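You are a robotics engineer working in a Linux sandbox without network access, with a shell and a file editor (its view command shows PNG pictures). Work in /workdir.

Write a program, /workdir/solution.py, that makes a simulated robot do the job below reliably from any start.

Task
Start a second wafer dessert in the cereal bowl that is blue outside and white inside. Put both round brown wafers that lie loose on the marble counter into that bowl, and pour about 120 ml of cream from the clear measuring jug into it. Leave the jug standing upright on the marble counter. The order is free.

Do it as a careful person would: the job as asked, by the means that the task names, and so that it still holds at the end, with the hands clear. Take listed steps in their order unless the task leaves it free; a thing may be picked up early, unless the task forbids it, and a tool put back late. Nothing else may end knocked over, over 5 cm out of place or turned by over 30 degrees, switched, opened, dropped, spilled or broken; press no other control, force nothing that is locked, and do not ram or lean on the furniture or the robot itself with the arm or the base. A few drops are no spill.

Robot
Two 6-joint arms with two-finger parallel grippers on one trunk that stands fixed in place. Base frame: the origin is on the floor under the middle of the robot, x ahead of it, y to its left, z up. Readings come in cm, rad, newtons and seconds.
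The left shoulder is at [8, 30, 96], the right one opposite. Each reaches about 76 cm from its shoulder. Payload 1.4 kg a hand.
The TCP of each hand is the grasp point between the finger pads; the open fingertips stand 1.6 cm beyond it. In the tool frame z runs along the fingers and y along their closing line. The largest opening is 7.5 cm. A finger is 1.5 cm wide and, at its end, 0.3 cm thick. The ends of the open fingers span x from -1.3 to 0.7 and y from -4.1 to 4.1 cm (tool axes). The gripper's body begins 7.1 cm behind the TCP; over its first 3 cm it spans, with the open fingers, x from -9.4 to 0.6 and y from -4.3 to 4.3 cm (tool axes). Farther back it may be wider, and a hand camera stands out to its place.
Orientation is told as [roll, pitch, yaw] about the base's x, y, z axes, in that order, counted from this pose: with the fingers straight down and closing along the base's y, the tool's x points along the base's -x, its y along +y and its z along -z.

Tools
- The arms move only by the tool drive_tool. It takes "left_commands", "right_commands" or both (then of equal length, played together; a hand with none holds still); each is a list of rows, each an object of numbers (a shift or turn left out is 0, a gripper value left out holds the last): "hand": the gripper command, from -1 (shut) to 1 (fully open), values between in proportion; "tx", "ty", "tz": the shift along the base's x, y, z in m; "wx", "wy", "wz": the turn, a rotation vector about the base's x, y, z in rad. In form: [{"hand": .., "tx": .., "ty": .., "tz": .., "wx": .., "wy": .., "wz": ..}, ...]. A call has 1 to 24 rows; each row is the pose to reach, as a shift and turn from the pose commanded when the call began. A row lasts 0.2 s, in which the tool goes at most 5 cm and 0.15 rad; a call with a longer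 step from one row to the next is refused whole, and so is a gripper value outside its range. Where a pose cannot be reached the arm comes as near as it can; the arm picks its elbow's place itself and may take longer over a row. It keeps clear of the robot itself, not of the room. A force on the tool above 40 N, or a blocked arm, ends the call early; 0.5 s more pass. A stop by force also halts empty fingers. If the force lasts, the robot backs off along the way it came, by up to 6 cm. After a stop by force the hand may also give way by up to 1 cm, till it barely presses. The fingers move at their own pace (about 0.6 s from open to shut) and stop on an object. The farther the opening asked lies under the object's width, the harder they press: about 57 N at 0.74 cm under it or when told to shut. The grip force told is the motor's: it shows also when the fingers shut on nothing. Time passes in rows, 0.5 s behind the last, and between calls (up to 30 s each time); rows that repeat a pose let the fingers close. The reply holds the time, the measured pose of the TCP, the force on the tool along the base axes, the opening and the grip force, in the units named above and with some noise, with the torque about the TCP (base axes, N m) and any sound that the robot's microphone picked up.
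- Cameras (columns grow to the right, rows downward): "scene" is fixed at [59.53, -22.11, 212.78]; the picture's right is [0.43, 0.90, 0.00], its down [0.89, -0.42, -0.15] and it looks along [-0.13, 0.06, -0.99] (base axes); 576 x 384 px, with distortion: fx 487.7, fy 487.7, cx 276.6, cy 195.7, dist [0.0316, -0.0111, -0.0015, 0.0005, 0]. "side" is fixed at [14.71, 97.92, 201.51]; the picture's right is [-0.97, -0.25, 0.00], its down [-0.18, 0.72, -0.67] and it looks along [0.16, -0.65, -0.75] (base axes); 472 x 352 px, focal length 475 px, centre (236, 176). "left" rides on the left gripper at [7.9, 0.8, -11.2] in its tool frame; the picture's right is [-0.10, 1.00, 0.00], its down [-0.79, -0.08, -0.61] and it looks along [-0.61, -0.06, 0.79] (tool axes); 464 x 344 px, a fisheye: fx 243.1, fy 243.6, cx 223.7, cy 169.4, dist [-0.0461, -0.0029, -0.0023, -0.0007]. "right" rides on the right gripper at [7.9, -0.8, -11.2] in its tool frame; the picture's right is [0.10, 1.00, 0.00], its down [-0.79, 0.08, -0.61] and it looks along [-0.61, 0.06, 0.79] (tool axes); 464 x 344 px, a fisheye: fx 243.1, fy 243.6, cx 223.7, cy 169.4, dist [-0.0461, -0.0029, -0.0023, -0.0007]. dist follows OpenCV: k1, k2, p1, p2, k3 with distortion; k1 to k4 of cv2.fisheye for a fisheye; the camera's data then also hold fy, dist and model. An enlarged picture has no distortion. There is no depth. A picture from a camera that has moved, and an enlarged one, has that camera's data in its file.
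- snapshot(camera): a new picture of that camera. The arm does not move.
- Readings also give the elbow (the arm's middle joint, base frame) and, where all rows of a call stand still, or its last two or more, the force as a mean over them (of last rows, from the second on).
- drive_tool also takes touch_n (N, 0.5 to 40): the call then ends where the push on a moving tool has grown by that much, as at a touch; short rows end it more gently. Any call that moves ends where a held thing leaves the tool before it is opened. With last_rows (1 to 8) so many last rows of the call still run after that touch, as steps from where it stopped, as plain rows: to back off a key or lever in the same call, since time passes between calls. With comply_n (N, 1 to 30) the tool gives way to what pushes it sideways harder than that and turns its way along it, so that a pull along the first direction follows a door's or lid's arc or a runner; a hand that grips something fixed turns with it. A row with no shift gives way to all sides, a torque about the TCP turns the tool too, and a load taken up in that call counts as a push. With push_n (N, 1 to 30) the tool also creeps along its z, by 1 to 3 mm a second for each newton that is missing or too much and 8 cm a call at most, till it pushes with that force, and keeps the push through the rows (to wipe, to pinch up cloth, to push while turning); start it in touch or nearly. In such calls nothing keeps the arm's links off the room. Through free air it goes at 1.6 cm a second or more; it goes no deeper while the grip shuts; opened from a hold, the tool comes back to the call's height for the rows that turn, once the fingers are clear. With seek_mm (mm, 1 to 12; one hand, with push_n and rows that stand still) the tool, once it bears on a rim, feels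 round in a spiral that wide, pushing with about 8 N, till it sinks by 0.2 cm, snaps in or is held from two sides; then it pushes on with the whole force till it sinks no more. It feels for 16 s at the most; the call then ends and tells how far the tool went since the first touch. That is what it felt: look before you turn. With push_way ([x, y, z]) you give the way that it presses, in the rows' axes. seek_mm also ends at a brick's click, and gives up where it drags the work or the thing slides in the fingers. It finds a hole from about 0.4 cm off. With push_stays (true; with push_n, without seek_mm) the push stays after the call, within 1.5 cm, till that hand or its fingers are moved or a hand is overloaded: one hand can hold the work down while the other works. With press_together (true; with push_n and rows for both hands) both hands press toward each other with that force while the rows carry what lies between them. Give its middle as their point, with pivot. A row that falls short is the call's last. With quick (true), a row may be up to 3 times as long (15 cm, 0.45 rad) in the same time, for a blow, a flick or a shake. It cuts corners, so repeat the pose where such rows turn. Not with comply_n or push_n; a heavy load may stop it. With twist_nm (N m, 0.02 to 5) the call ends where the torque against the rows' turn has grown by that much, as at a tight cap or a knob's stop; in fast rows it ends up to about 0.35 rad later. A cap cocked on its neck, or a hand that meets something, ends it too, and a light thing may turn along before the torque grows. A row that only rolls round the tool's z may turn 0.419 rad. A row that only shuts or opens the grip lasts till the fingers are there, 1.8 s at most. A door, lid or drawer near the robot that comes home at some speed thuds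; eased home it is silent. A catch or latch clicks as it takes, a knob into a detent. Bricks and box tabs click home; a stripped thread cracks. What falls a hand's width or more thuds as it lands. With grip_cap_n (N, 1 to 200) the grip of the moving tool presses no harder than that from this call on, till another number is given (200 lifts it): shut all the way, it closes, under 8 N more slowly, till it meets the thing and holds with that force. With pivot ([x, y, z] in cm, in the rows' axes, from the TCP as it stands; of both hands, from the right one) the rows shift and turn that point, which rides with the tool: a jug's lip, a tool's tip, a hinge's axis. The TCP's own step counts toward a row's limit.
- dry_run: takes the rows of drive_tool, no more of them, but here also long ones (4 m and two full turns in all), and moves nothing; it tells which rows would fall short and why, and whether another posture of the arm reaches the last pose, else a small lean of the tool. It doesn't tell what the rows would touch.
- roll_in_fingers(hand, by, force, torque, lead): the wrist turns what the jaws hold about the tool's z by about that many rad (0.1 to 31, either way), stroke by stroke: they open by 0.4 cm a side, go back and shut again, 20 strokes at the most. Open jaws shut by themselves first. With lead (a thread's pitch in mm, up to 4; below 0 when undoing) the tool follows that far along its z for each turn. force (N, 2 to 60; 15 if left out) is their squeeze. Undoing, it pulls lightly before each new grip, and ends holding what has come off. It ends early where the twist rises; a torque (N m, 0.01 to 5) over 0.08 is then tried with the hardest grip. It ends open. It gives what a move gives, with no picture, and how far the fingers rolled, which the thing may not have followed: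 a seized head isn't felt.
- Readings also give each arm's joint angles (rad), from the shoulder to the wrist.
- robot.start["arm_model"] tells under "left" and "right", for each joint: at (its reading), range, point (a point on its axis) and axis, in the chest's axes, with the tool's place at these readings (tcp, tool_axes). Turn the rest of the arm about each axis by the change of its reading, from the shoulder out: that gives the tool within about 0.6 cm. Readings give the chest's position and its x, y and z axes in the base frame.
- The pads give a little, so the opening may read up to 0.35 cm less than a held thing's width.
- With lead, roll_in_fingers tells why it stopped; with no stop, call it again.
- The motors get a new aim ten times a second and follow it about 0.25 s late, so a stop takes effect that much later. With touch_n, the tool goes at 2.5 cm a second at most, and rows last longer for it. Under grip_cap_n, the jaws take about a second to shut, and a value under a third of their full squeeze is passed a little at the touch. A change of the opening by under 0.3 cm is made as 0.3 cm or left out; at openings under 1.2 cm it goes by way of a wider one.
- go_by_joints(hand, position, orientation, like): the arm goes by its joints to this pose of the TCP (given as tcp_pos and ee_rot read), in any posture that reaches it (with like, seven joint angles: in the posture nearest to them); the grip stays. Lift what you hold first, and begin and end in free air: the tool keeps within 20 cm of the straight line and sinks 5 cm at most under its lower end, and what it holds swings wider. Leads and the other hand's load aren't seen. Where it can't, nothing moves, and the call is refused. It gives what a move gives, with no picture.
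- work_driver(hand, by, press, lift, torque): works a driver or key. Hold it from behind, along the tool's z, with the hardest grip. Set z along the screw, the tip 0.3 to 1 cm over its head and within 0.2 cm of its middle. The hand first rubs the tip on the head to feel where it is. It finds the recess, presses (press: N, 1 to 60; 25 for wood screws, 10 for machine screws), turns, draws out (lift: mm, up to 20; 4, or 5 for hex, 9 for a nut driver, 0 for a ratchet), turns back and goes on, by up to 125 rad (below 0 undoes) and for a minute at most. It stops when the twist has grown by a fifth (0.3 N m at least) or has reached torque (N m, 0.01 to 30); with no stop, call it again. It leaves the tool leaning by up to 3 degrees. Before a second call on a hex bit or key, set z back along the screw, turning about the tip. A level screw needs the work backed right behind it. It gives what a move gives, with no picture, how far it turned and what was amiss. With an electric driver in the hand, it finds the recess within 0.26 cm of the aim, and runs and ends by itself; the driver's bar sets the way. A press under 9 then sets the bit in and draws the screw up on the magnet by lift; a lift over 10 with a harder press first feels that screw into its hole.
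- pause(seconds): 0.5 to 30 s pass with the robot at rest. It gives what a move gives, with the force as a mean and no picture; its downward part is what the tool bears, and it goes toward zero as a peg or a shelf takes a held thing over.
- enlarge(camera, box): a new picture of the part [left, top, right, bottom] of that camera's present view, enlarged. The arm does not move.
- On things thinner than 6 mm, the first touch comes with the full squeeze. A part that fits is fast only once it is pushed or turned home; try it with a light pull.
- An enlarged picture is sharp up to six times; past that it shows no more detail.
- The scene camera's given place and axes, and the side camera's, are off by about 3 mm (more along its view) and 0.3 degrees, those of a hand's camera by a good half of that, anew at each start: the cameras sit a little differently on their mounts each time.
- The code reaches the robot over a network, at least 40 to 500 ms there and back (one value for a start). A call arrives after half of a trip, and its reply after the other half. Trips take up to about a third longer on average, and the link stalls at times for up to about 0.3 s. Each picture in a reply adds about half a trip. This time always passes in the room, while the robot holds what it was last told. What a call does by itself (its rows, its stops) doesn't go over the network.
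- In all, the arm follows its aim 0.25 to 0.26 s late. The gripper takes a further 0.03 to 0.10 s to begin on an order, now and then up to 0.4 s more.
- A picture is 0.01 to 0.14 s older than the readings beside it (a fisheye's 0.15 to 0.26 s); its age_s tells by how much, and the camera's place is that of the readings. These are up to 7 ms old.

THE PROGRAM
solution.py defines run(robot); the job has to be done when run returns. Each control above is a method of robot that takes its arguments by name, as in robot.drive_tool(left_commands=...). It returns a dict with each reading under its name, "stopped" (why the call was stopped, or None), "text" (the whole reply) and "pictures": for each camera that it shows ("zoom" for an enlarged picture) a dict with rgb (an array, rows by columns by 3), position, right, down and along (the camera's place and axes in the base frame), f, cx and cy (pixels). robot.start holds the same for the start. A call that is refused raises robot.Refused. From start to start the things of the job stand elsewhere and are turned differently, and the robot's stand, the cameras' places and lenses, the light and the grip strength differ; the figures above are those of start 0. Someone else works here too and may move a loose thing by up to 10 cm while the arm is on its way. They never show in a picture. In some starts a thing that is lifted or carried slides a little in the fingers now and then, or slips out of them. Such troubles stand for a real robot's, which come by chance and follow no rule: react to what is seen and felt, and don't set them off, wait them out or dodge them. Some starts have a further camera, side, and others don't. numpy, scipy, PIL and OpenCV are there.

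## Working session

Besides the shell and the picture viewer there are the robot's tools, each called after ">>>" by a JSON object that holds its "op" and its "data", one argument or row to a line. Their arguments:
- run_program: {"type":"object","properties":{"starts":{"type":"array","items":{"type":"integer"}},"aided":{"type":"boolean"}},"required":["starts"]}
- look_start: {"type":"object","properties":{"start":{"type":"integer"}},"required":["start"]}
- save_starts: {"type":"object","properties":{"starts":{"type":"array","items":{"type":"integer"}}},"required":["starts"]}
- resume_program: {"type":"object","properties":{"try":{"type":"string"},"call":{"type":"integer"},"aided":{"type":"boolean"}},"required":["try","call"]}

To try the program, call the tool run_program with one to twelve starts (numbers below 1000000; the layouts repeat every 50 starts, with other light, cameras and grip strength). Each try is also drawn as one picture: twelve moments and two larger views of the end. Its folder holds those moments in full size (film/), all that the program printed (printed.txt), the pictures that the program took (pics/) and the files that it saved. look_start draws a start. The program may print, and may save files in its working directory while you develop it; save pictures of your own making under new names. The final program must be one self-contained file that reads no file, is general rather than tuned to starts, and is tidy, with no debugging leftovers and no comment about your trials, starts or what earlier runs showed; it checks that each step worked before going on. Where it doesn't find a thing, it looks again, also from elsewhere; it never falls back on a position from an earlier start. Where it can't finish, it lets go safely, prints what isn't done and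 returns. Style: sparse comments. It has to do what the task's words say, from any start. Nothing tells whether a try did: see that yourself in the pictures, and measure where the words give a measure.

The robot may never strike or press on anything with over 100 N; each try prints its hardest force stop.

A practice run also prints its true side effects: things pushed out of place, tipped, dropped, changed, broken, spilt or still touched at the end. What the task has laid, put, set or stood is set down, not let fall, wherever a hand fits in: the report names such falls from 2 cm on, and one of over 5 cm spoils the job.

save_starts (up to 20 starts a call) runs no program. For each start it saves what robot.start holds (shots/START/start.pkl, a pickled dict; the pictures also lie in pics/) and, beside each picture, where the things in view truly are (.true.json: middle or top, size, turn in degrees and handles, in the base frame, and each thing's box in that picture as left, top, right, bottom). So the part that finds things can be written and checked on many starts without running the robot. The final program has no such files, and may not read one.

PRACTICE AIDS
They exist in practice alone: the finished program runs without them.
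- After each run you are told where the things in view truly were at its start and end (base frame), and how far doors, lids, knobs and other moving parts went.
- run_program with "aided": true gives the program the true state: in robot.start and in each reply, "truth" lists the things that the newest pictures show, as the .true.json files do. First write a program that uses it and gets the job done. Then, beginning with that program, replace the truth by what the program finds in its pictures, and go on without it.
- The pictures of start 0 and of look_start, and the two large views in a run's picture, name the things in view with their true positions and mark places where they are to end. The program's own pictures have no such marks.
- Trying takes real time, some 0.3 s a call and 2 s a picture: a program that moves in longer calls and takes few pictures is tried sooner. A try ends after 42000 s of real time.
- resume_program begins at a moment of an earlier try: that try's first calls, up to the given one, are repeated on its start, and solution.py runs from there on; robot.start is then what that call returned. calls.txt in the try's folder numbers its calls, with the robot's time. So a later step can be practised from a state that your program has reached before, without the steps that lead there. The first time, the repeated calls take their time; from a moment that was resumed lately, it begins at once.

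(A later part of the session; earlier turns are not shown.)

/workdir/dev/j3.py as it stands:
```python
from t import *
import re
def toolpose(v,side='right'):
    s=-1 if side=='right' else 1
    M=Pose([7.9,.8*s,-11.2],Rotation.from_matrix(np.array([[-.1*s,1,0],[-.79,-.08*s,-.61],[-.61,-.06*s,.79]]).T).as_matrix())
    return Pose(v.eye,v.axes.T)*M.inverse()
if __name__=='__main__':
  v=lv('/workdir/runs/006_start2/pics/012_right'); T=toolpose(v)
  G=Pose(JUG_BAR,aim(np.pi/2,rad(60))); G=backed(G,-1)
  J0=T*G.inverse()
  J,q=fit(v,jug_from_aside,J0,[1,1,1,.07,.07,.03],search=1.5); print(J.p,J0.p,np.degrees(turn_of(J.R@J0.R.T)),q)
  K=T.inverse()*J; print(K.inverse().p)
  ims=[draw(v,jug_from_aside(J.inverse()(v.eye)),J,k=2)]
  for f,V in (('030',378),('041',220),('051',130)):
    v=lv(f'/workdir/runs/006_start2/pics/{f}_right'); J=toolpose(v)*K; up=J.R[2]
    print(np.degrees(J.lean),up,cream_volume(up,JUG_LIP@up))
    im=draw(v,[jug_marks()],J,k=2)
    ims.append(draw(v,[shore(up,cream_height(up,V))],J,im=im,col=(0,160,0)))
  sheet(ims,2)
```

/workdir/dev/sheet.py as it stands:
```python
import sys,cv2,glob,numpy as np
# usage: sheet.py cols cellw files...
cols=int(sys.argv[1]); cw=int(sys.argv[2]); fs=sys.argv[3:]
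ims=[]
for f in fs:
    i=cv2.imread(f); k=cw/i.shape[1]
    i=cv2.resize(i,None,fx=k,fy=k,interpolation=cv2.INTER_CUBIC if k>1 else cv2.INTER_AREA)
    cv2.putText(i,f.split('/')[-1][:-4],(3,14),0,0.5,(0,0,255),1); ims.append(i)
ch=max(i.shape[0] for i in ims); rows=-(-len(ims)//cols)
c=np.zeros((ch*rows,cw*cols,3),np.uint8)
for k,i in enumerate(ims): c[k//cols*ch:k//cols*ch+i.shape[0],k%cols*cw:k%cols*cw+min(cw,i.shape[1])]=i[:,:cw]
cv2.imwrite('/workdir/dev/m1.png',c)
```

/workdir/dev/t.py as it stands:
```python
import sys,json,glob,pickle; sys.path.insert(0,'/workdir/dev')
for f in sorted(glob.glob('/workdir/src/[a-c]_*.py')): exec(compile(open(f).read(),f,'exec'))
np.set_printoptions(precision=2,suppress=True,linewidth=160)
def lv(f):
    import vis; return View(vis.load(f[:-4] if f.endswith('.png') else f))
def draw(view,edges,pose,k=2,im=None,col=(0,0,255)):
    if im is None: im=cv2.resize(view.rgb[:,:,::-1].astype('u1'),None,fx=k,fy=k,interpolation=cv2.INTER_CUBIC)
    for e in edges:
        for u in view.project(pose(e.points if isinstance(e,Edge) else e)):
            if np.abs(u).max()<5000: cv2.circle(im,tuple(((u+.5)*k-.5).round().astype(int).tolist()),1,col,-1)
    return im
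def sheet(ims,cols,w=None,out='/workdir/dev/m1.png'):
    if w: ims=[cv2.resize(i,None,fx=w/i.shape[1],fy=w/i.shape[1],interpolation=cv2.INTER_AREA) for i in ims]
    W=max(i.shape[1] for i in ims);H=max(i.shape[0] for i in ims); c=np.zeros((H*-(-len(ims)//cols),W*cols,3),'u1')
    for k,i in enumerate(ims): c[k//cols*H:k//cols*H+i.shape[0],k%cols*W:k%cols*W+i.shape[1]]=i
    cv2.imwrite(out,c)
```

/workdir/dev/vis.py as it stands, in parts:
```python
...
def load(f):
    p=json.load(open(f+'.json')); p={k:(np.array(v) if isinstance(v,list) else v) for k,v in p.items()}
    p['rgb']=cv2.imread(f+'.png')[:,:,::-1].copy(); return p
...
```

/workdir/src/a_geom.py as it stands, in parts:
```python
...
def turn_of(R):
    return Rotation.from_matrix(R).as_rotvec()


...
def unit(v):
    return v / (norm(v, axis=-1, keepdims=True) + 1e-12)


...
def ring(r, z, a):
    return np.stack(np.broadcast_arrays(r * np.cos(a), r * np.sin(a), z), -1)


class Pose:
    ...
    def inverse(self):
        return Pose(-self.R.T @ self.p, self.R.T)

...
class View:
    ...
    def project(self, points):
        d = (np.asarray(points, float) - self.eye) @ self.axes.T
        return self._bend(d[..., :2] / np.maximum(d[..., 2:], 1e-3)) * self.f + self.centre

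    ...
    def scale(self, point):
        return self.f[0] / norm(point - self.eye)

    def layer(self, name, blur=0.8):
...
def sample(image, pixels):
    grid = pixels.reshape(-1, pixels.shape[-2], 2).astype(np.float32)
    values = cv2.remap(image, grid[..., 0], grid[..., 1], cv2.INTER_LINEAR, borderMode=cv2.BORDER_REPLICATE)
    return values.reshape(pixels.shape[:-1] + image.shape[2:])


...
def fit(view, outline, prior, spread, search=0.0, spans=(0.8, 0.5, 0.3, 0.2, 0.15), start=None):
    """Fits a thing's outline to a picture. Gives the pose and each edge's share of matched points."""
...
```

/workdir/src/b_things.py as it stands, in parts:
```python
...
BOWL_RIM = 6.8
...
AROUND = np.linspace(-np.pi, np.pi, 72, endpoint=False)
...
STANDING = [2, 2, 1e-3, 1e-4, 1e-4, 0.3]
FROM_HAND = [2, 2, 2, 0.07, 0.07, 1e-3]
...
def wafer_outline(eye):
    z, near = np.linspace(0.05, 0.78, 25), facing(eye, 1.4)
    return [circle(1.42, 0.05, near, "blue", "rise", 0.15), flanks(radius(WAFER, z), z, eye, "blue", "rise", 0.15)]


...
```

>>> {"op": "run_program", "data": {
  "starts": [0,6],
  "aided": true
}}

```text
start 0: the program crashed; ended at 10 s after 7 calls; force stops 0; side effects: none; picture: runs/011_start0/film.png
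truly, at the start (base frame, cm): vanilla wafer middle [53.3, 18.3, 90.4], turned 111.0 degrees; cereal bowl middle [58.0, 2.9, 93.4], turned 103.0 degrees; vanilla wafer middle [45.1, -2.1, 90.4], turned -155.0 degrees; measuring jug middle [47.5, -22.9, 97.2], turned 6.0 degrees; counter front top [51.0, -5.0, 90.0], turned -90.0 degrees; right dish cupboard door middle [42.4, -31.9, 51.1], turned to 0.0 degrees (shut 0.0, open 108.0); top utensil unit drawer middle [62.3, 53.0, 78.0], slid to 0.0 (shut 0.0, open 47.5); kitchen scale tare button middle [59.8, 59.9, 91.9], slid to -0.0 (shut 0.0, open 0.2)
truly, at the end (base frame, cm): vanilla wafer middle [53.3, 18.3, 90.4], turned 111.0 degrees; cereal bowl middle [58.0, 2.9, 93.4], turned 103.0 degrees; vanilla wafer middle [45.1, -2.1, 90.4], turned -155.0 degrees; measuring jug middle [47.5, -22.9, 97.2], turned 6.0 degrees; counter front top [51.0, -5.0, 90.0], turned -90.0 degrees; kitchen scale tare button middle [59.8, 59.9, 91.9], slid to -0.0 (shut 0.0, open 0.2)
truly, parts that move: right dish cupboard door turns from 0 (shut) to 108 (open) degrees: 0 at the start, 0 to 0 on the way, 0 at the end; top utensil unit drawer slides from 0 (shut) to 475 (open) mm: 0 at the start, 0 to 0 on the way, 0 at the end; kitchen scale tare button slides from 0 (shut) to 2 (open) mm: -0 at the start, -0 to -0 on the way, -0 at the end
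#1 t2       TRUE vanilla wafer [53.30 18.30 90.40] yaw 111.00 tilt 0
#1 t2       TRUE vanilla wafer [45.10 -2.10 90.40] yaw -155.00 tilt 0
#1 t2       TRUE cereal bowl [58.00 2.90 93.40] yaw 103.00 tilt 0
#1 t2       TRUE measuring jug [47.50 -22.90 97.20] yaw 6.00 tilt 0
#6 t8 locate fit_bowl [58.67  2.98 90.  ] 13.31 0.32
#7 t8 locate fit_jug [ 46.68 -22.99  90.  ] 5.66 0.95
Traceback (most recent call last):
  File "solution.py", line 778, in run
    Job(robot).work()
    ~~~~~~~~~~~~~~~^^
  File "solution.py", line 763, in work
    self.survey()
    ~~~~~~~~~~~^^
  File "solution.py", line 674, in survey
    raise Trouble("the bowl or the jug isn't found")
<run_path>.Trouble: the bowl or the jug isn't found

start 6: the program ran to its end; ended at 131 s after 88 calls; force stops 0; side effects: none; picture: runs/011_start6/film.png
truly, at the start (base frame, cm): vanilla wafer middle [55.4, 25.6, 90.4], turned -29.0 degrees; cereal bowl middle [69.3, 9.8, 93.4], turned 87.0 degrees; vanilla wafer middle [50.7, 4.8, 90.4], turned -114.0 degrees; measuring jug middle [59.6, -9.8, 97.2], turned 77.0 degrees; counter front top [61.0, 5.0, 90.0], turned -90.0 degrees; right dish cupboard door middle [52.4, -21.9, 51.1], turned to 0.0 degrees (shut 0.0, open 108.0); left dish cupboard door middle [52.4, 17.9, 51.1], turned to 0.0 degrees (shut 0.0, open 108.0)
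truly, at the end (base frame, cm): vanilla wafer middle [56.6, 24.5, 90.4], turned -20.0 degrees; cereal bowl middle [68.7, 9.9, 93.4], turned 86.0 degrees; vanilla wafer middle [69.7, 9.3, 91.2], turned -82.0 degrees; measuring jug middle [59.6, -9.8, 97.2], turned 77.0 degrees; counter front top [61.0, 5.0, 90.0], turned -90.0 degrees
truly, parts that move: right dish cupboard door turns from 0 (shut) to 108 (open) degrees: 0 at the start, 0 to 0 on the way, 0 at the end; left dish cupboard door turns from 0 (shut) to 108 (open) degrees: 0 at the start, 0 to 0 on the way, 0 at the end; top utensil unit drawer slides from 0 (shut) to 475 (open) mm: 0 at the start, 0 to 0 on the way, 0 at the end
tilt 29
#27 t38 sight bowl_from_aside [69.14  9.7  90.67] [-0.03 -0.29  0.88] [-2.28 -3.89 -0.  ] [0.2  0.9  0.83]
#28 t41       TRUE vanilla wafer [70.70 9.10 93.90] yaw -85.00 tilt 33
#29 t42       TRUE vanilla wafer [70.10 9.30 93.70] yaw -84.00 tilt 33
#29 t42       TRUE cereal bowl [69.10 10.00 93.60] yaw 88.00 tilt 3
#29 t42 low [ 0.04  0.03 -0.19] 2.55
#30 t44       TRUE vanilla wafer [55.40 25.60 90.40] yaw -29.00 tilt 0
#30 t44       TRUE vanilla wafer [70.10 9.30 91.70] yaw -80.00 tilt 6
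#30 t44       TRUE cereal bowl [68.90 10.00 93.70] yaw 87.00 tilt 6
#31 t45       TRUE vanilla wafer [69.70 9.30 91.20] yaw -82.00 tilt 0
#31 t45       TRUE cereal bowl [68.70 9.90 93.40] yaw 86.00 tilt 0
#33 t51 wafers [[55.5 26.  90. ]]
#33 t51 plan [[3.98 left -20.00 25.00] [-inf right -90.00 10.00]]
#35 t57 sight wafer_outline [55.   25.59 90.09] [-0.5  -0.41  0.09] [ 1.69  2.43 -0.  ] [1. 1.]
#39 t60 sight wafer_outline [54.94 25.56 90.18] [-0.06 -0.03  0.09] [ 0.17 -0.55 -0.  ] [1. 1.]
#43 t65 down [ 0.1  -0.06 -0.24] [-0.01 -0.65 -0.24]
#45 t70       TRUE vanilla wafer [55.80 25.20 90.40] yaw -24.00 tilt 0
#45 t70 shut 0.00 27.1
#46 t71 lifted 0.00 [-0.13 -0.04  2.88]
a wafer isn't held
#51 t78 wafers [[55.5 25.5 90. ]]
#51 t78 plan [[3.98 left -20.00 25.00] [-inf right -90.00 10.00]]
#53 t84 sight wafer_outline [55.42 25.15 90.11] [-0.08 -0.35  0.11] [1.28 2.37 0.  ] [1. 1.]
#57 t88 sight wafer_outline [55.39 25.21 90.19] [-0.03  0.06  0.08] [ 0.09 -0.4  -0.  ] [1. 1.]
#61 t92 down [ 0.06  0.06 -0.26] [-0.14 -0.75  0.03]
#63 t96 STOPPED stopped in row 1 (left hand): the held thing left the tool; the commanded pose is now the measured one
#63 t96       TRUE vanilla wafer [56.30 24.80 90.40] yaw -24.00 tilt 0
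#63 t96 shut 0.00 24.2
#64 t97 lifted 0.00 [-0.17  0.03  3.03]
a wafer isn't held
#70 t105 wafers [[56. 25. 90.]]
#70 t105 plan [[3.98 left -10.00 25.00] [-inf right -90.00 10.00]]
#72 t111 sight wafer_outline [55.89 24.84 90.13] [-0.11 -0.16  0.13] [ 2.08  2.51 -0.  ] [1. 1.]
#76 t115 sight wafer_outline [55.86 24.77 90.16] [-0.03 -0.07  0.02] [ 0.05 -0.72 -0.  ] [1. 1.]
#80 t120 down [-0.03  0.07 -0.18] [-0.07 -0.1   0.15]
#82 t123       TRUE vanilla wafer [56.60 24.80 90.40] yaw -20.00 tilt 0
#82 t123 shut 0.96 0.1
#83 t124       TRUE vanilla wafer [56.60 24.50 90.40] yaw -20.00 tilt 0
#83 t124       TRUE vanilla wafer [69.70 9.30 91.20] yaw -82.00 tilt 0
#83 t124 lifted 0.00 [-0.04  0.03  3.2 ]
a wafer isn't held
#88 t131 wafers [[56.5 25.  90. ]]
```

```bash
cd /workdir; head -40 runs/011_start6/printed.txt; ls runs/011_start6/pics/*.png | xargs -n1 basename | tr '\n' ' '; P=runs/011_start6/pics; python3 dev/sheet.py 4 400 $(ls $P/*zoom.png | head -12) runs/011_start0/pics/006_zoom.png runs/011_start0/pics/007_zoom.png
```

```text
#1 t2       TRUE vanilla wafer [55.40 25.60 90.40] yaw -29.00 tilt 0
#1 t2       TRUE vanilla wafer [50.70 4.80 90.40] yaw -114.00 tilt 0
#1 t2       TRUE cereal bowl [69.30 9.80 93.40] yaw 87.00 tilt 0
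#1 t2       TRUE measuring jug [59.60 -9.80 97.20] yaw 77.00 tilt 0
#6 t9 locate fit_bowl [69.35  9.84 90.  ] 18.90 0.40
#7 t9 locate fit_jug [ 59.41 -11.18  90.  ] 76.88 0.95
#7 t9 wafers [[50.5  5.  90. ] [55.5 26.  90. ]]
#7 t9 plan [[3.70 left -60.00 30.00] [-inf right 20.00 40.00]]
#9 t16 sight wafer_outline [50.61  4.74 89.8 ] [ 0.11 -0.26 -0.2 ] [-1.59  2.52  0.  ] [1. 1.]
#13 t20 sight wafer_outline [50.73  4.94 89.92] [0.12 0.2  0.12] [-0.7  -1.31  0.  ] [1. 1.]
#16 t24 down [ 0.06 -0.05  0.2 ] [-0.3  -0.35  0.02]
#18 t27 shut 2.55 8.2
#19 t29       TRUE vanilla wafer [50.50 4.90 93.10] yaw -114.00 tilt 1
#19 t29 lifted 2.55 [-0.08  0.11  2.86]
#20 t29 release [ 1.13 -1.13  0.  ] [ 0.17 -0.17  3.83] 60.00
#21 t33       TRUE vanilla wafer [68.90 9.80 100.70] yaw -84.00 tilt 29
#22 t33 sight bowl_from_aside [69.16  9.98 89.79] [-0.19  0.14 -0.21] [ 0.96 -0.02 -0.  ] [0.83 1.   1.  ]
#23 t35       TRUE vanilla wafer [68.80 10.30 98.50] yaw -82.00 tilt 27
#24 t36       TRUE vanilla wafer [55.40 25.60 90.40] yaw -29.00 tilt 0
#25 t37       TRUE vanilla wafer [68.70 10.20 98.90] yaw -83.00 tilt 27
#26 t38       TRUE vanilla wafer [70.20 9.50 96.80] yaw -83.00 tilt 29
#27 t38 sight bowl_from_aside [69.14  9.7  90.67] [-0.03 -0.29  0.88] [-2.28 -3.89 -0.  ] [0.2  0.9  0.83]
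#28 t41       TRUE vanilla wafer [70.70 9.10 93.90] yaw -85.00 tilt 33
#29 t42       TRUE vanilla wafer [70.10 9.30 93.70] yaw -84.00 tilt 33
#29 t42       TRUE cereal bowl [69.10 10.00 93.60] yaw 88.00 tilt 3
#29 t42 low [ 0.04  0.03 -0.19] 2.55
#30 t44       TRUE vanilla wafer [55.40 25.60 90.40] yaw -29.00 tilt 0
#30 t44       TRUE vanilla wafer [70.10 9.30 91.70] yaw -80.00 tilt 6
#30 t44       TRUE cereal bowl [68.90 10.00 93.70] yaw 87.00 tilt 6
#31 t45       TRUE vanilla wafer [69.70 9.30 91.20] yaw -82.00 tilt 0
#31 t45       TRUE cereal bowl [68.70 9.90 93.40] yaw 86.00 tilt 0
#33 t51 wafers [[55.5 26.  90. ]]
#33 t51 plan [[3.98 left -20.00 25.00] [-inf right -90.00 10.00]]
#35 t57 sight wafer_outline [55.   25.59 90.09] [-0.5  -0.41  0.09] [ 1.69  2.43 -0.  ] [1. 1.]
#39 t60 sight wafer_outline [54.94 25.56 90.18] [-0.06 -0.03  0.09] [ 0.17 -0.55 -0.  ] [1. 1.]
#43 t65 down [ 0.1  -0.06 -0.24] [-0.01 -0.65 -0.24]
#45 t70       TRUE vanilla wafer [55.80 25.20 90.40] yaw -24.00 tilt 0
#45 t70 shut 0.00 27.1
#46 t71 lifted 0.00 [-0.13 -0.04  2.88]
a wafer isn't held
000_left.png 000_right.png 000_scene.png 000_side.png 006_scene.png 007_zoom.png 008_zoom.png 011_zoom.png 015_zoom.png 020_zoom.png 024_zoom.png 027_zoom.png 033_zoom.png 041_scene.png 044_zoom.png 048_zoom.png 054_zoom.png 058_zoom.png 063_scene.png 066_zoom.png 070_zoom.png 076_zoom.png 080_zoom.png 086_scene.png 089_zoom.png 093_zoom.png 099_zoom.png 103_zoom.png 108_scene.png [ WARN:0@0.088] global loadsave.cpp:275 findDecoder imread_('runs/011_start0/pics/006_zoom.png'): can't open/read file: check file path/integrity
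Traceback (most recent call last):
  File "/workdir/dev/sheet.py", line 6, in <module>
    i=cv2.imread(f); k=cw/i.shape[1]
                          ^^^^^^^
AttributeError: 'NoneType' object has no attribute 'shape'
```

View /workdir/dev/m1.png

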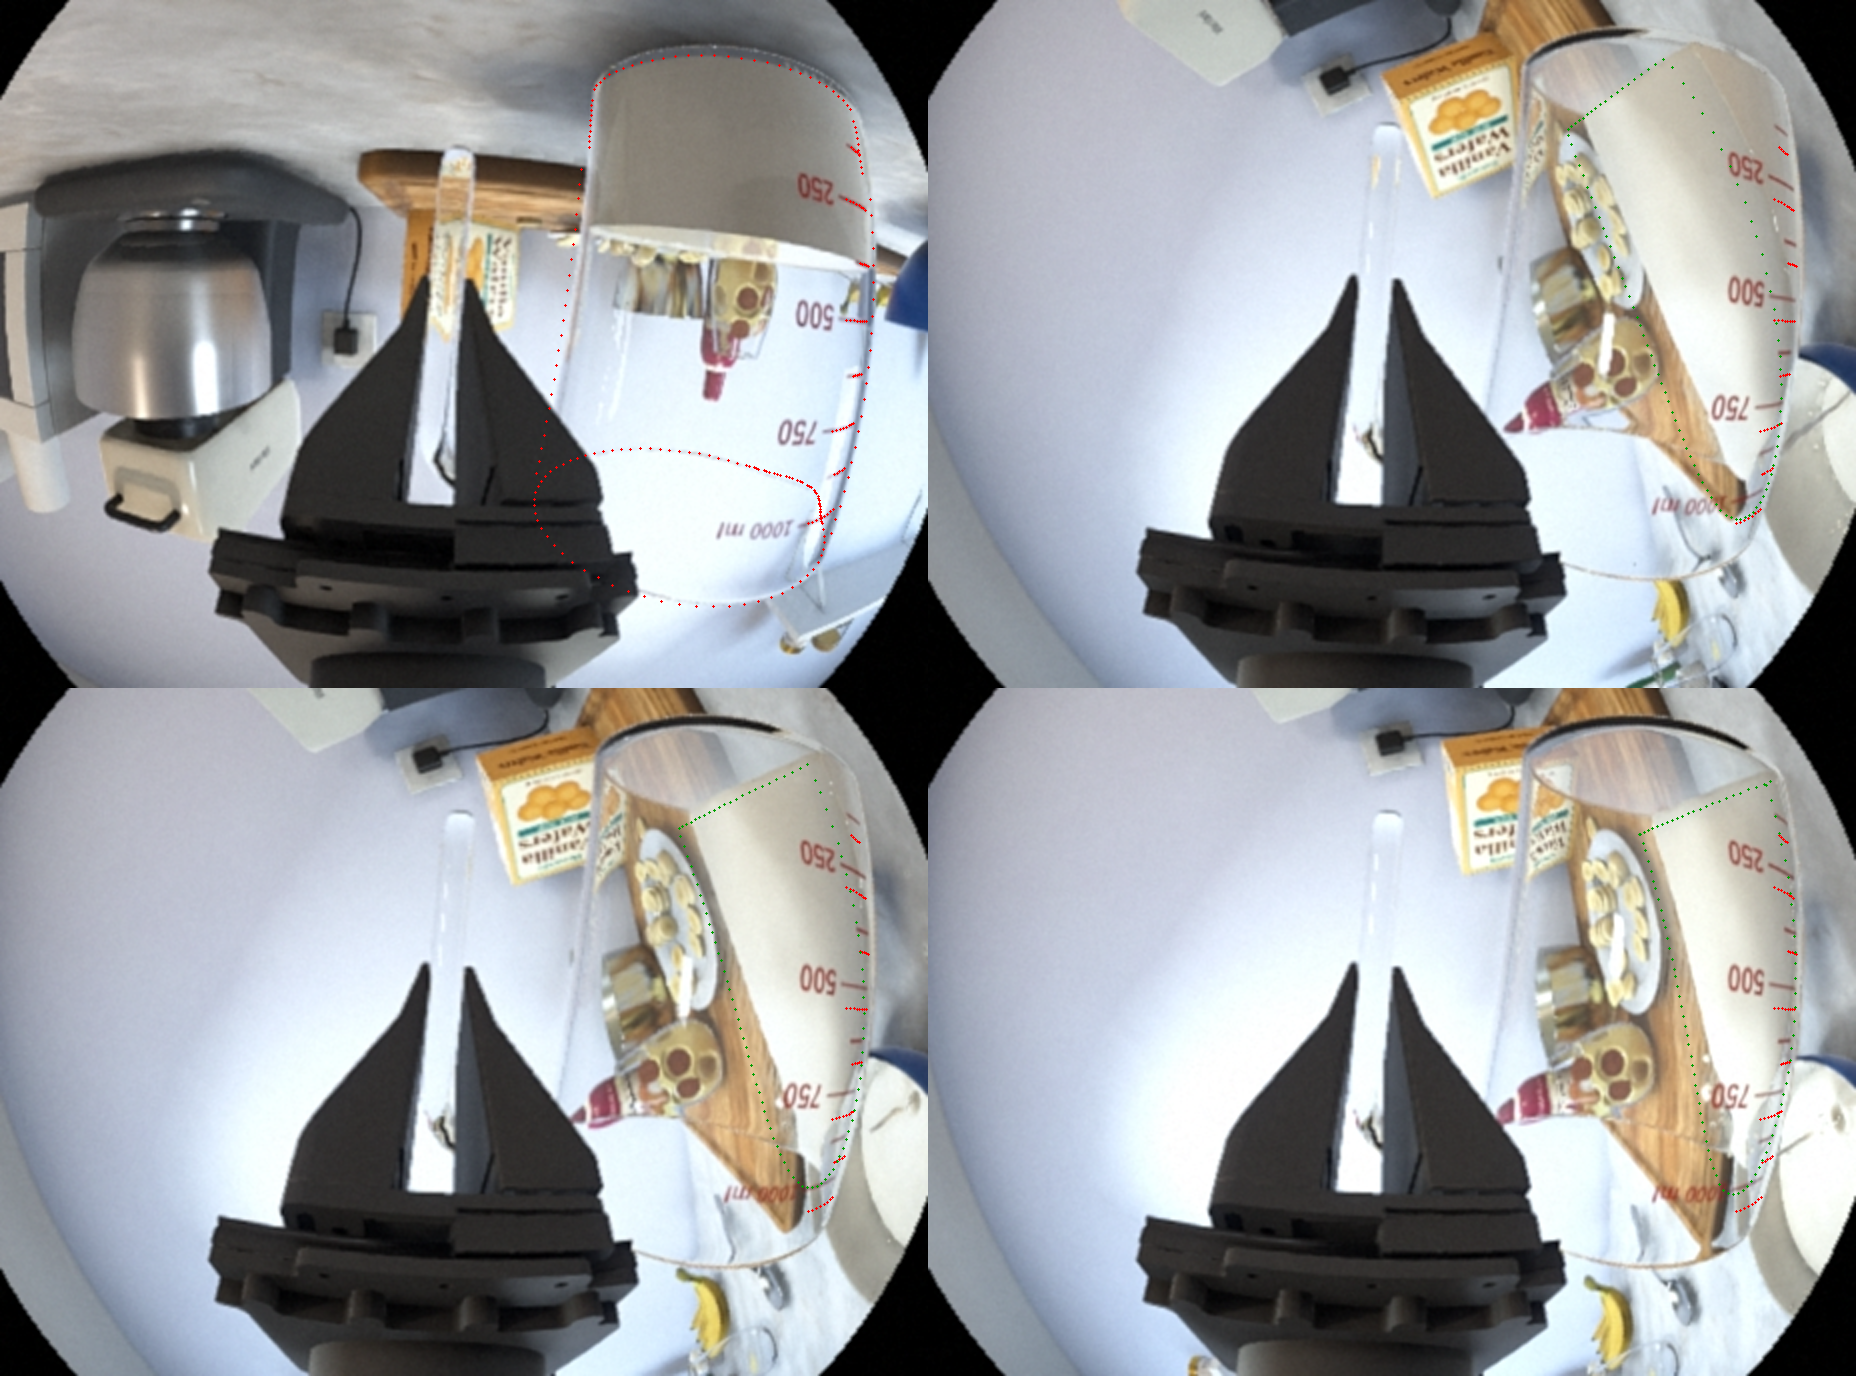

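```bash
cd /workdir; P=runs/011_start6/pics; python3 dev/sheet.py 4 360 $P/007_zoom.png runs/011_start0/pics/007_zoom.png $P/011_zoom.png $P/015_zoom.png $P/020_zoom.png $P/024_zoom.png $P/027_zoom.png $P/033_zoom.png $P/048_zoom.png $P/054_zoom.png $P/076_zoom.png $P/099_zoom.png
```

```text
(no output)
```

View /workdir/dev/m1.png

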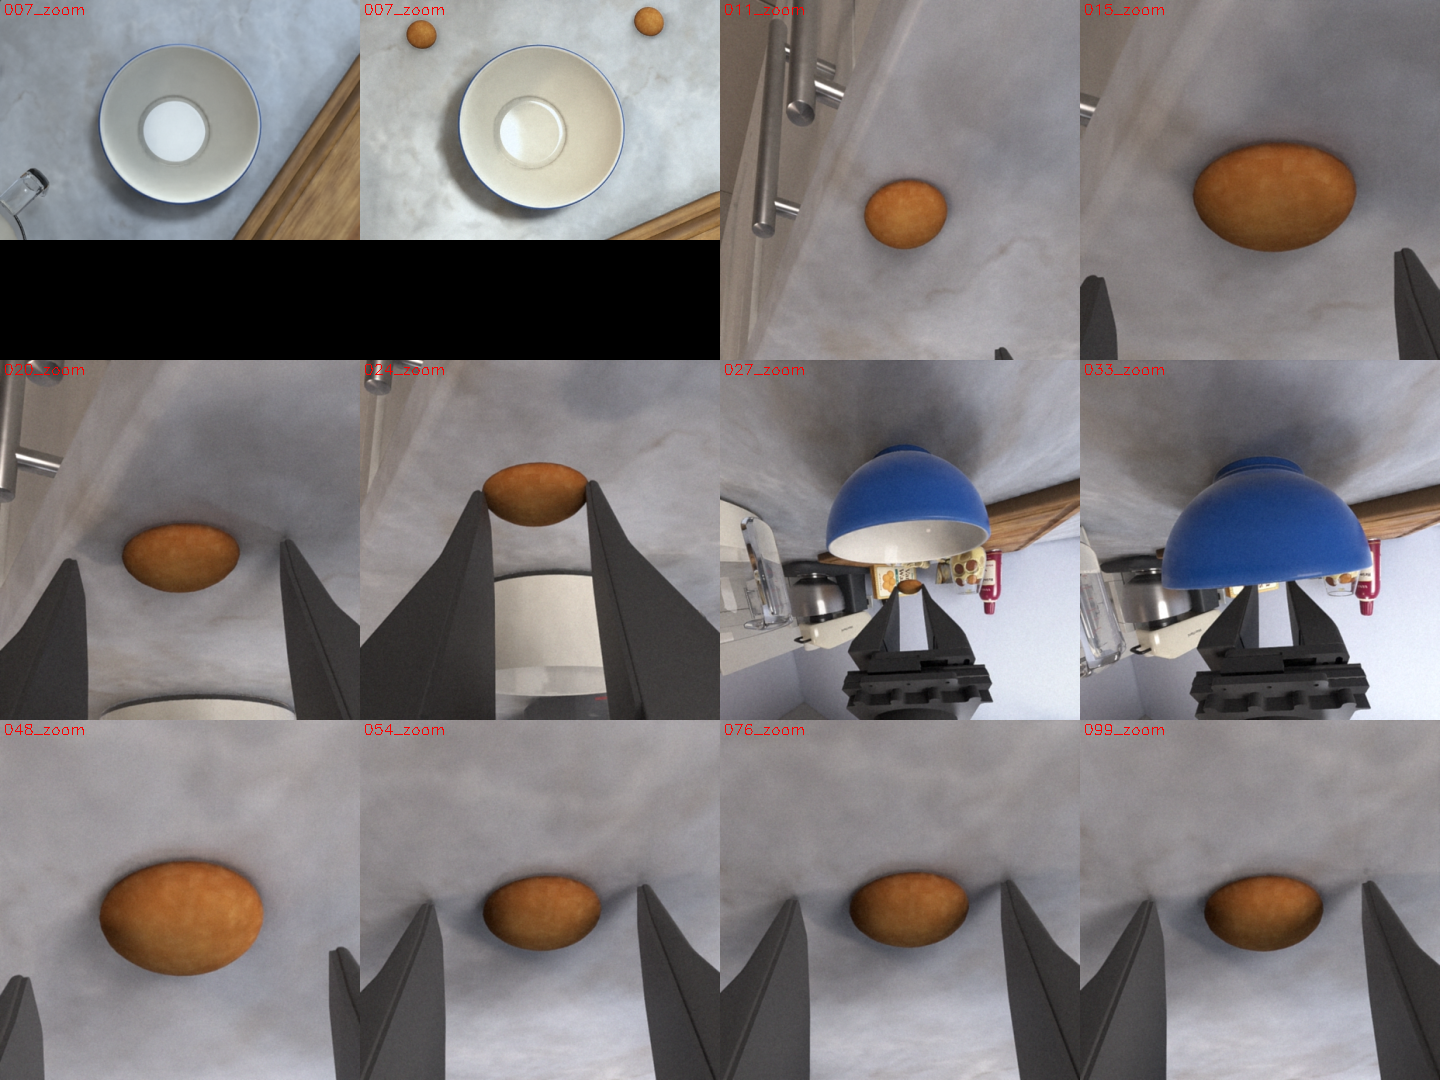

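```bash
cd /workdir/dev; cat > w1.py <<'E'
from t import *
from j3 import toolpose
ims=[]
for n,w in (('020',4.8),('054',4.8),('099',4.8),('024',2.55)):
    v=lv(f'/workdir/runs/011_start6/pics/{n}_zoom'); T=toolpose(v,'left')
    m=(v.layer('colour',.3).mean(-1)<np.log(100))&(v.layer('blue',.3)>-.2); m=cv2.morphologyEx(m.astype('u1'),cv2.MORPH_OPEN,np.ones((3,3)))
    W0=Pose(T(np.array([.55,0,1.6]))+.25*unit(T.R[:,2]*[1,1,0]))
    W,q=fit(v,wafer_outline,W0,FROM_HAND,1.0)
    print(n,'wafer in tool',T.inverse()(W.p),q,np.degrees(turn_of(W.R)))
    im=draw(v,wafer_outline(W.inverse()(v.eye)),W,k=2.5)
    for z in (1.6,):
        im=draw(v,[np.array([[x,s*w/2,z] for x in (-.9,-.4,.1,.6) for s in (-1,1)])],T,k=2.5,im=im,col=(0,255,0))
    im=draw(v,[np.array([[.6,s*w/2,z] for z in (1,0,-1,-2) for s in (-1,1)])],T,k=2.5,im=im,col=(0,255,255))
    ims.append(im[150:650])
sheet(ims,2)
E
python3 w1.py; python3 - <<'E'
import json
print(json.load(open('/workdir/shots/6/pics/000_left.json')))
import pickle,numpy as np
from scipy.spatial.transform import Rotation as R
for s in (0,6,11):
  d=pickle.load(open(f'/workdir/shots/{s}/start.pkl','rb'))
  for k in ('left','right'):
    T=R.from_euler('xyz',d[k+'_ee_rot']).as_matrix()@np.diag([-1,1,-1]); p=d['pictures'][k]
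    print(s,k,(T.T@(np.array(p['position'])-d[k+'_tcp_pos'])).round(2),(T.T@p['right']).round(3),(T.T@p['along']).round(3),p['f'],p['rgb'].shape)
E
```

```text
020 wafer in tool [ 0.39 -0.05  1.91] [np.float64(1.0), np.float64(1.0)] [-2.47  0.45  0.  ]
054 wafer in tool [0.24 0.04 1.56] [np.float64(1.0), np.float64(1.0)] [ 1.26  1.2  -0.  ]
099 wafer in tool [ 0.1  -0.    1.67] [np.float64(1.0), np.float64(1.0)] [ 1.35  0.98 -0.  ]
024 wafer in tool [ 0.17 -0.13  2.24] [np.float64(0.9666666666666667), np.float64(0.8888888888888888)] [-3.11  0.64  0.  ]
{'position': [31.76, 30.72, 99.71], 'right': [0.1075, 0.9941, 0.0076], 'down': [0.7863, -0.0897, 0.6113], 'along': [0.6084, -0.0598, -0.7913], 'f': 243.1, 'cx': 223.7, 'cy': 169.4, 'fy': 243.6, 'dist': [-0.0461, -0.0029, -0.0023, -0.0007], 'model': 'fisheye', 'age_s': 0.191}
0 left [  7.89   0.72 -11.16] [-0.097  0.995 -0.001] [-0.61  -0.059  0.79 ] 243.1 (344, 464, 3)
0 right [  7.84  -0.76 -11.2 ] [ 0.098  0.995 -0.001] [-0.608  0.06   0.792] 243.1 (344, 464, 3)
6 left [  7.95   0.77 -11.18] [-0.098  0.995 -0.001] [-0.609 -0.059  0.791] 243.1 (344, 464, 3)
6 right [  7.83  -0.79 -11.2 ] [ 0.097  0.995 -0.   ] [-0.608  0.059  0.792] 243.1 (344, 464, 3)
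11 left [  7.9    0.83 -11.15] [-0.1    0.995  0.002] [-0.61  -0.063  0.79 ] 243.1 (344, 464, 3)
11 right [  7.97  -0.83 -11.16] [0.095 0.996 0.001] [-0.61   0.057  0.791] 243.1 (344, 464, 3)
```

View /workdir/dev/m1.png

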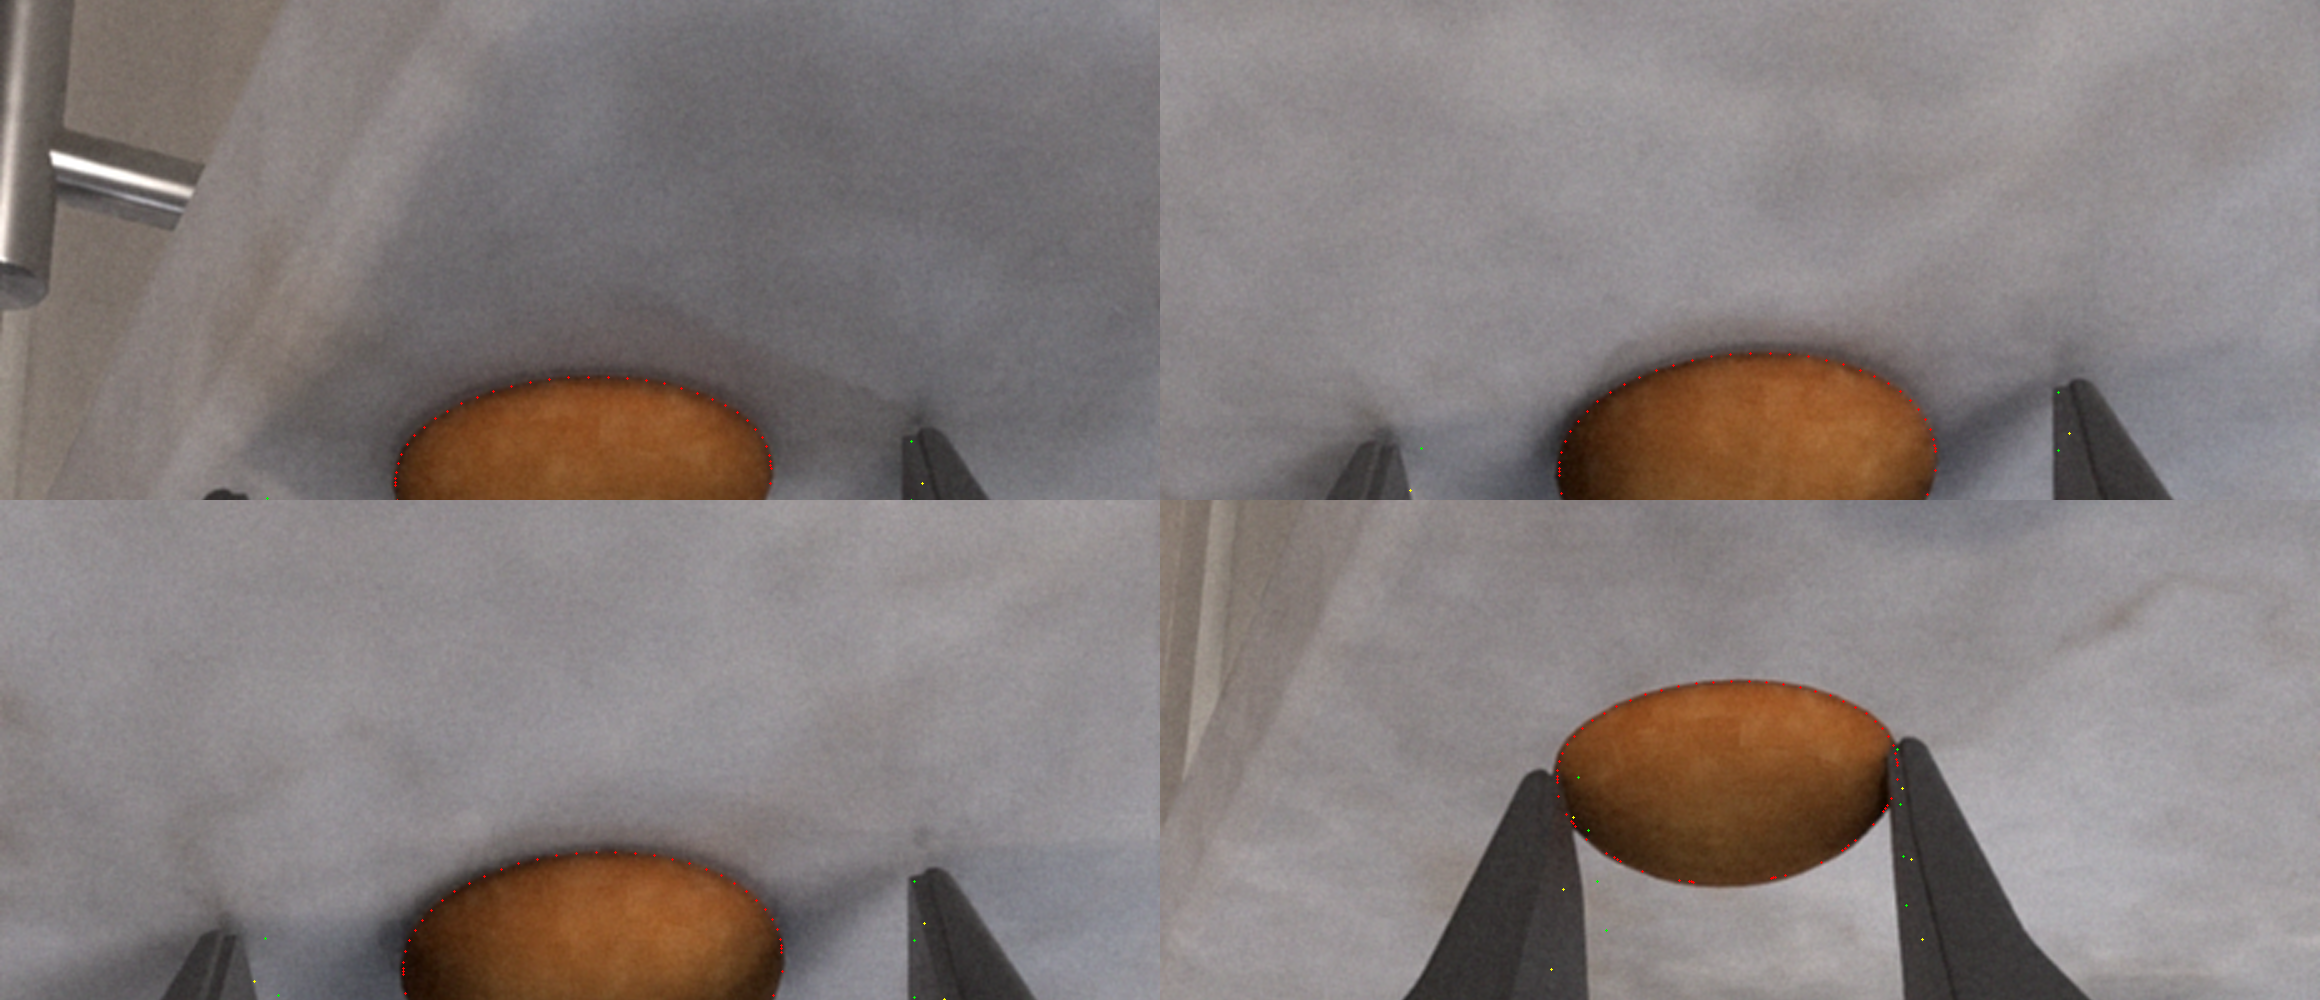

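```bash
cd /workdir/dev; cat > b3.py <<'E'
from t import *
for f,c in (('011_start6/pics/007_zoom',[69.3,9.8,90]),('011_start0/pics/007_zoom',[58.5,3,90]),('006_start2/pics/064_zoom',[49.1,1.6,90]),('003_start0/pics/003_zoom',[58,3,90])):
    v=lv('/workdir/runs/'+f)
    bowl,(rim,)=fit(v,bowl_from_above,Pose(c),STANDING,search=2.0)
    r, g, b = v.layer("colour", 0.3).transpose(2, 0, 1)
    rr=np.arange(6.6, 8.4, .1)
    B=sample(b-r,v.project(bowl(ring(rr, BOWL_RIM, AROUND[:, None]))))
    print(f,bowl.p,rim,v.scale(bowl.p)); print(rr); print(B[::18])
E
python3 b3.py
```

```text
011_start6/pics/007_zoom [69.33  9.8  90.  ] 0.16666666666666666 16.28483350209805
[6.6 6.7 6.8 6.9 7.  7.1 7.2 7.3 7.4 7.5 7.6 7.7 7.8 7.9 8.  8.1 8.2 8.3 8.4]
[[ 0.03  0.03  0.03  0.03  0.03  0.04  0.12  0.37  0.36  0.11  0.05  0.05  0.06  0.06  0.06  0.07  0.07  0.07  0.07]
 [ 0.01  0.01  0.01  0.01  0.02  0.03  0.06  0.25  0.47  0.25  0.11  0.1   0.1   0.09  0.09  0.1   0.1   0.1   0.11]
 [-0.06 -0.06 -0.06 -0.05 -0.06 -0.06 -0.05 -0.03  0.03  0.2   0.42  0.22  0.16  0.15  0.15  0.15  0.15  0.15  0.15]
 [-0.02 -0.02 -0.02 -0.03 -0.03 -0.02 -0.01  0.05  0.2   0.34  0.21  0.13  0.11  0.11  0.1   0.1   0.1   0.1   0.1 ]]
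011_start0/pics/007_zoom [58.67  2.98 90.  ] 0.3194444444444444 16.42662102748057
[6.6 6.7 6.8 6.9 7.  7.1 7.2 7.3 7.4 7.5 7.6 7.7 7.8 7.9 8.  8.1 8.2 8.3 8.4]
[[-0.08 -0.09 -0.09 -0.08 -0.07 -0.03  0.12  0.36  0.11 -0.01 -0.02 -0.01 -0.01 -0.02 -0.01 -0.02 -0.02 -0.02 -0.03]
 [-0.03 -0.03 -0.02 -0.02 -0.01 -0.01  0.04  0.25  0.41  0.07 -0.1  -0.1  -0.09 -0.07 -0.07 -0.06 -0.08 -0.07 -0.07]
 [-0.14 -0.14 -0.15 -0.15 -0.15 -0.14 -0.13 -0.1  -0.05  0.07  0.32  0.18  0.06  0.05  0.06  0.05  0.06  0.06  0.06]
 [-0.14 -0.15 -0.15 -0.15 -0.15 -0.16 -0.14 -0.1   0.03  0.26  0.16  0.05  0.04  0.05  0.05  0.04  0.05  0.05  0.05]]
006_start2/pics/064_zoom [48.97  1.53 90.  ] 0.0 20.573121555903235
[6.6 6.7 6.8 6.9 7.  7.1 7.2 7.3 7.4 7.5 7.6 7.7 7.8 7.9 8.  8.1 8.2 8.3 8.4]
[[-0.02 -0.02 -0.03 -0.03 -0.03 -0.02 -0.02  0.11  0.37  0.2   0.01 -0.   -0.    0.   -0.   -0.    0.    0.    0.01]
 [-0.02 -0.01 -0.   -0.   -0.01 -0.01 -0.    0.11  0.55  0.36 -0.03 -0.05 -0.06 -0.05 -0.05 -0.05 -0.05 -0.03 -0.02]
 [-0.13 -0.13 -0.13 -0.12 -0.11 -0.08 -0.04  0.09  0.42  0.16  0.1   0.1   0.1   0.11  0.11  0.11  0.11  0.11  0.11]
 [-0.14 -0.15 -0.14 -0.14 -0.14 -0.13 -0.1   0.    0.35  0.28  0.09  0.08  0.07  0.07  0.07  0.06  0.07  0.06  0.06]]
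003_start0/pics/003_zoom [57.84  3.54 90.  ] 0.9444444444444444 13.222695261473719
[6.6 6.7 6.8 6.9 7.  7.1 7.2 7.3 7.4 7.5 7.6 7.7 7.8 7.9 8.  8.1 8.2 8.3 8.4]
[[-0.15 -0.15 -0.15 -0.16 -0.15 -0.08  0.1   0.4   0.46  0.26  0.06 -0.1  -0.19 -0.2  -0.2  -0.2  -0.19 -0.19 -0.18]
 [-0.11 -0.1  -0.1  -0.1  -0.1  -0.08 -0.06 -0.03 -0.03 -0.04 -0.06 -0.08 -0.08 -0.09 -0.09 -0.09 -0.09 -0.09 -0.09]
 [-0.1  -0.11 -0.11 -0.12 -0.11 -0.09 -0.05 -0.01  0.02  0.01 -0.05 -0.07 -0.08 -0.08 -0.08 -0.08 -0.09 -0.09 -0.09]
 [-0.2  -0.18 -0.17 -0.16 -0.13 -0.02  0.22  0.52  0.69  0.77  0.79  0.79  0.77  0.75  0.73  0.69  0.65  0.59  0.53]]
```

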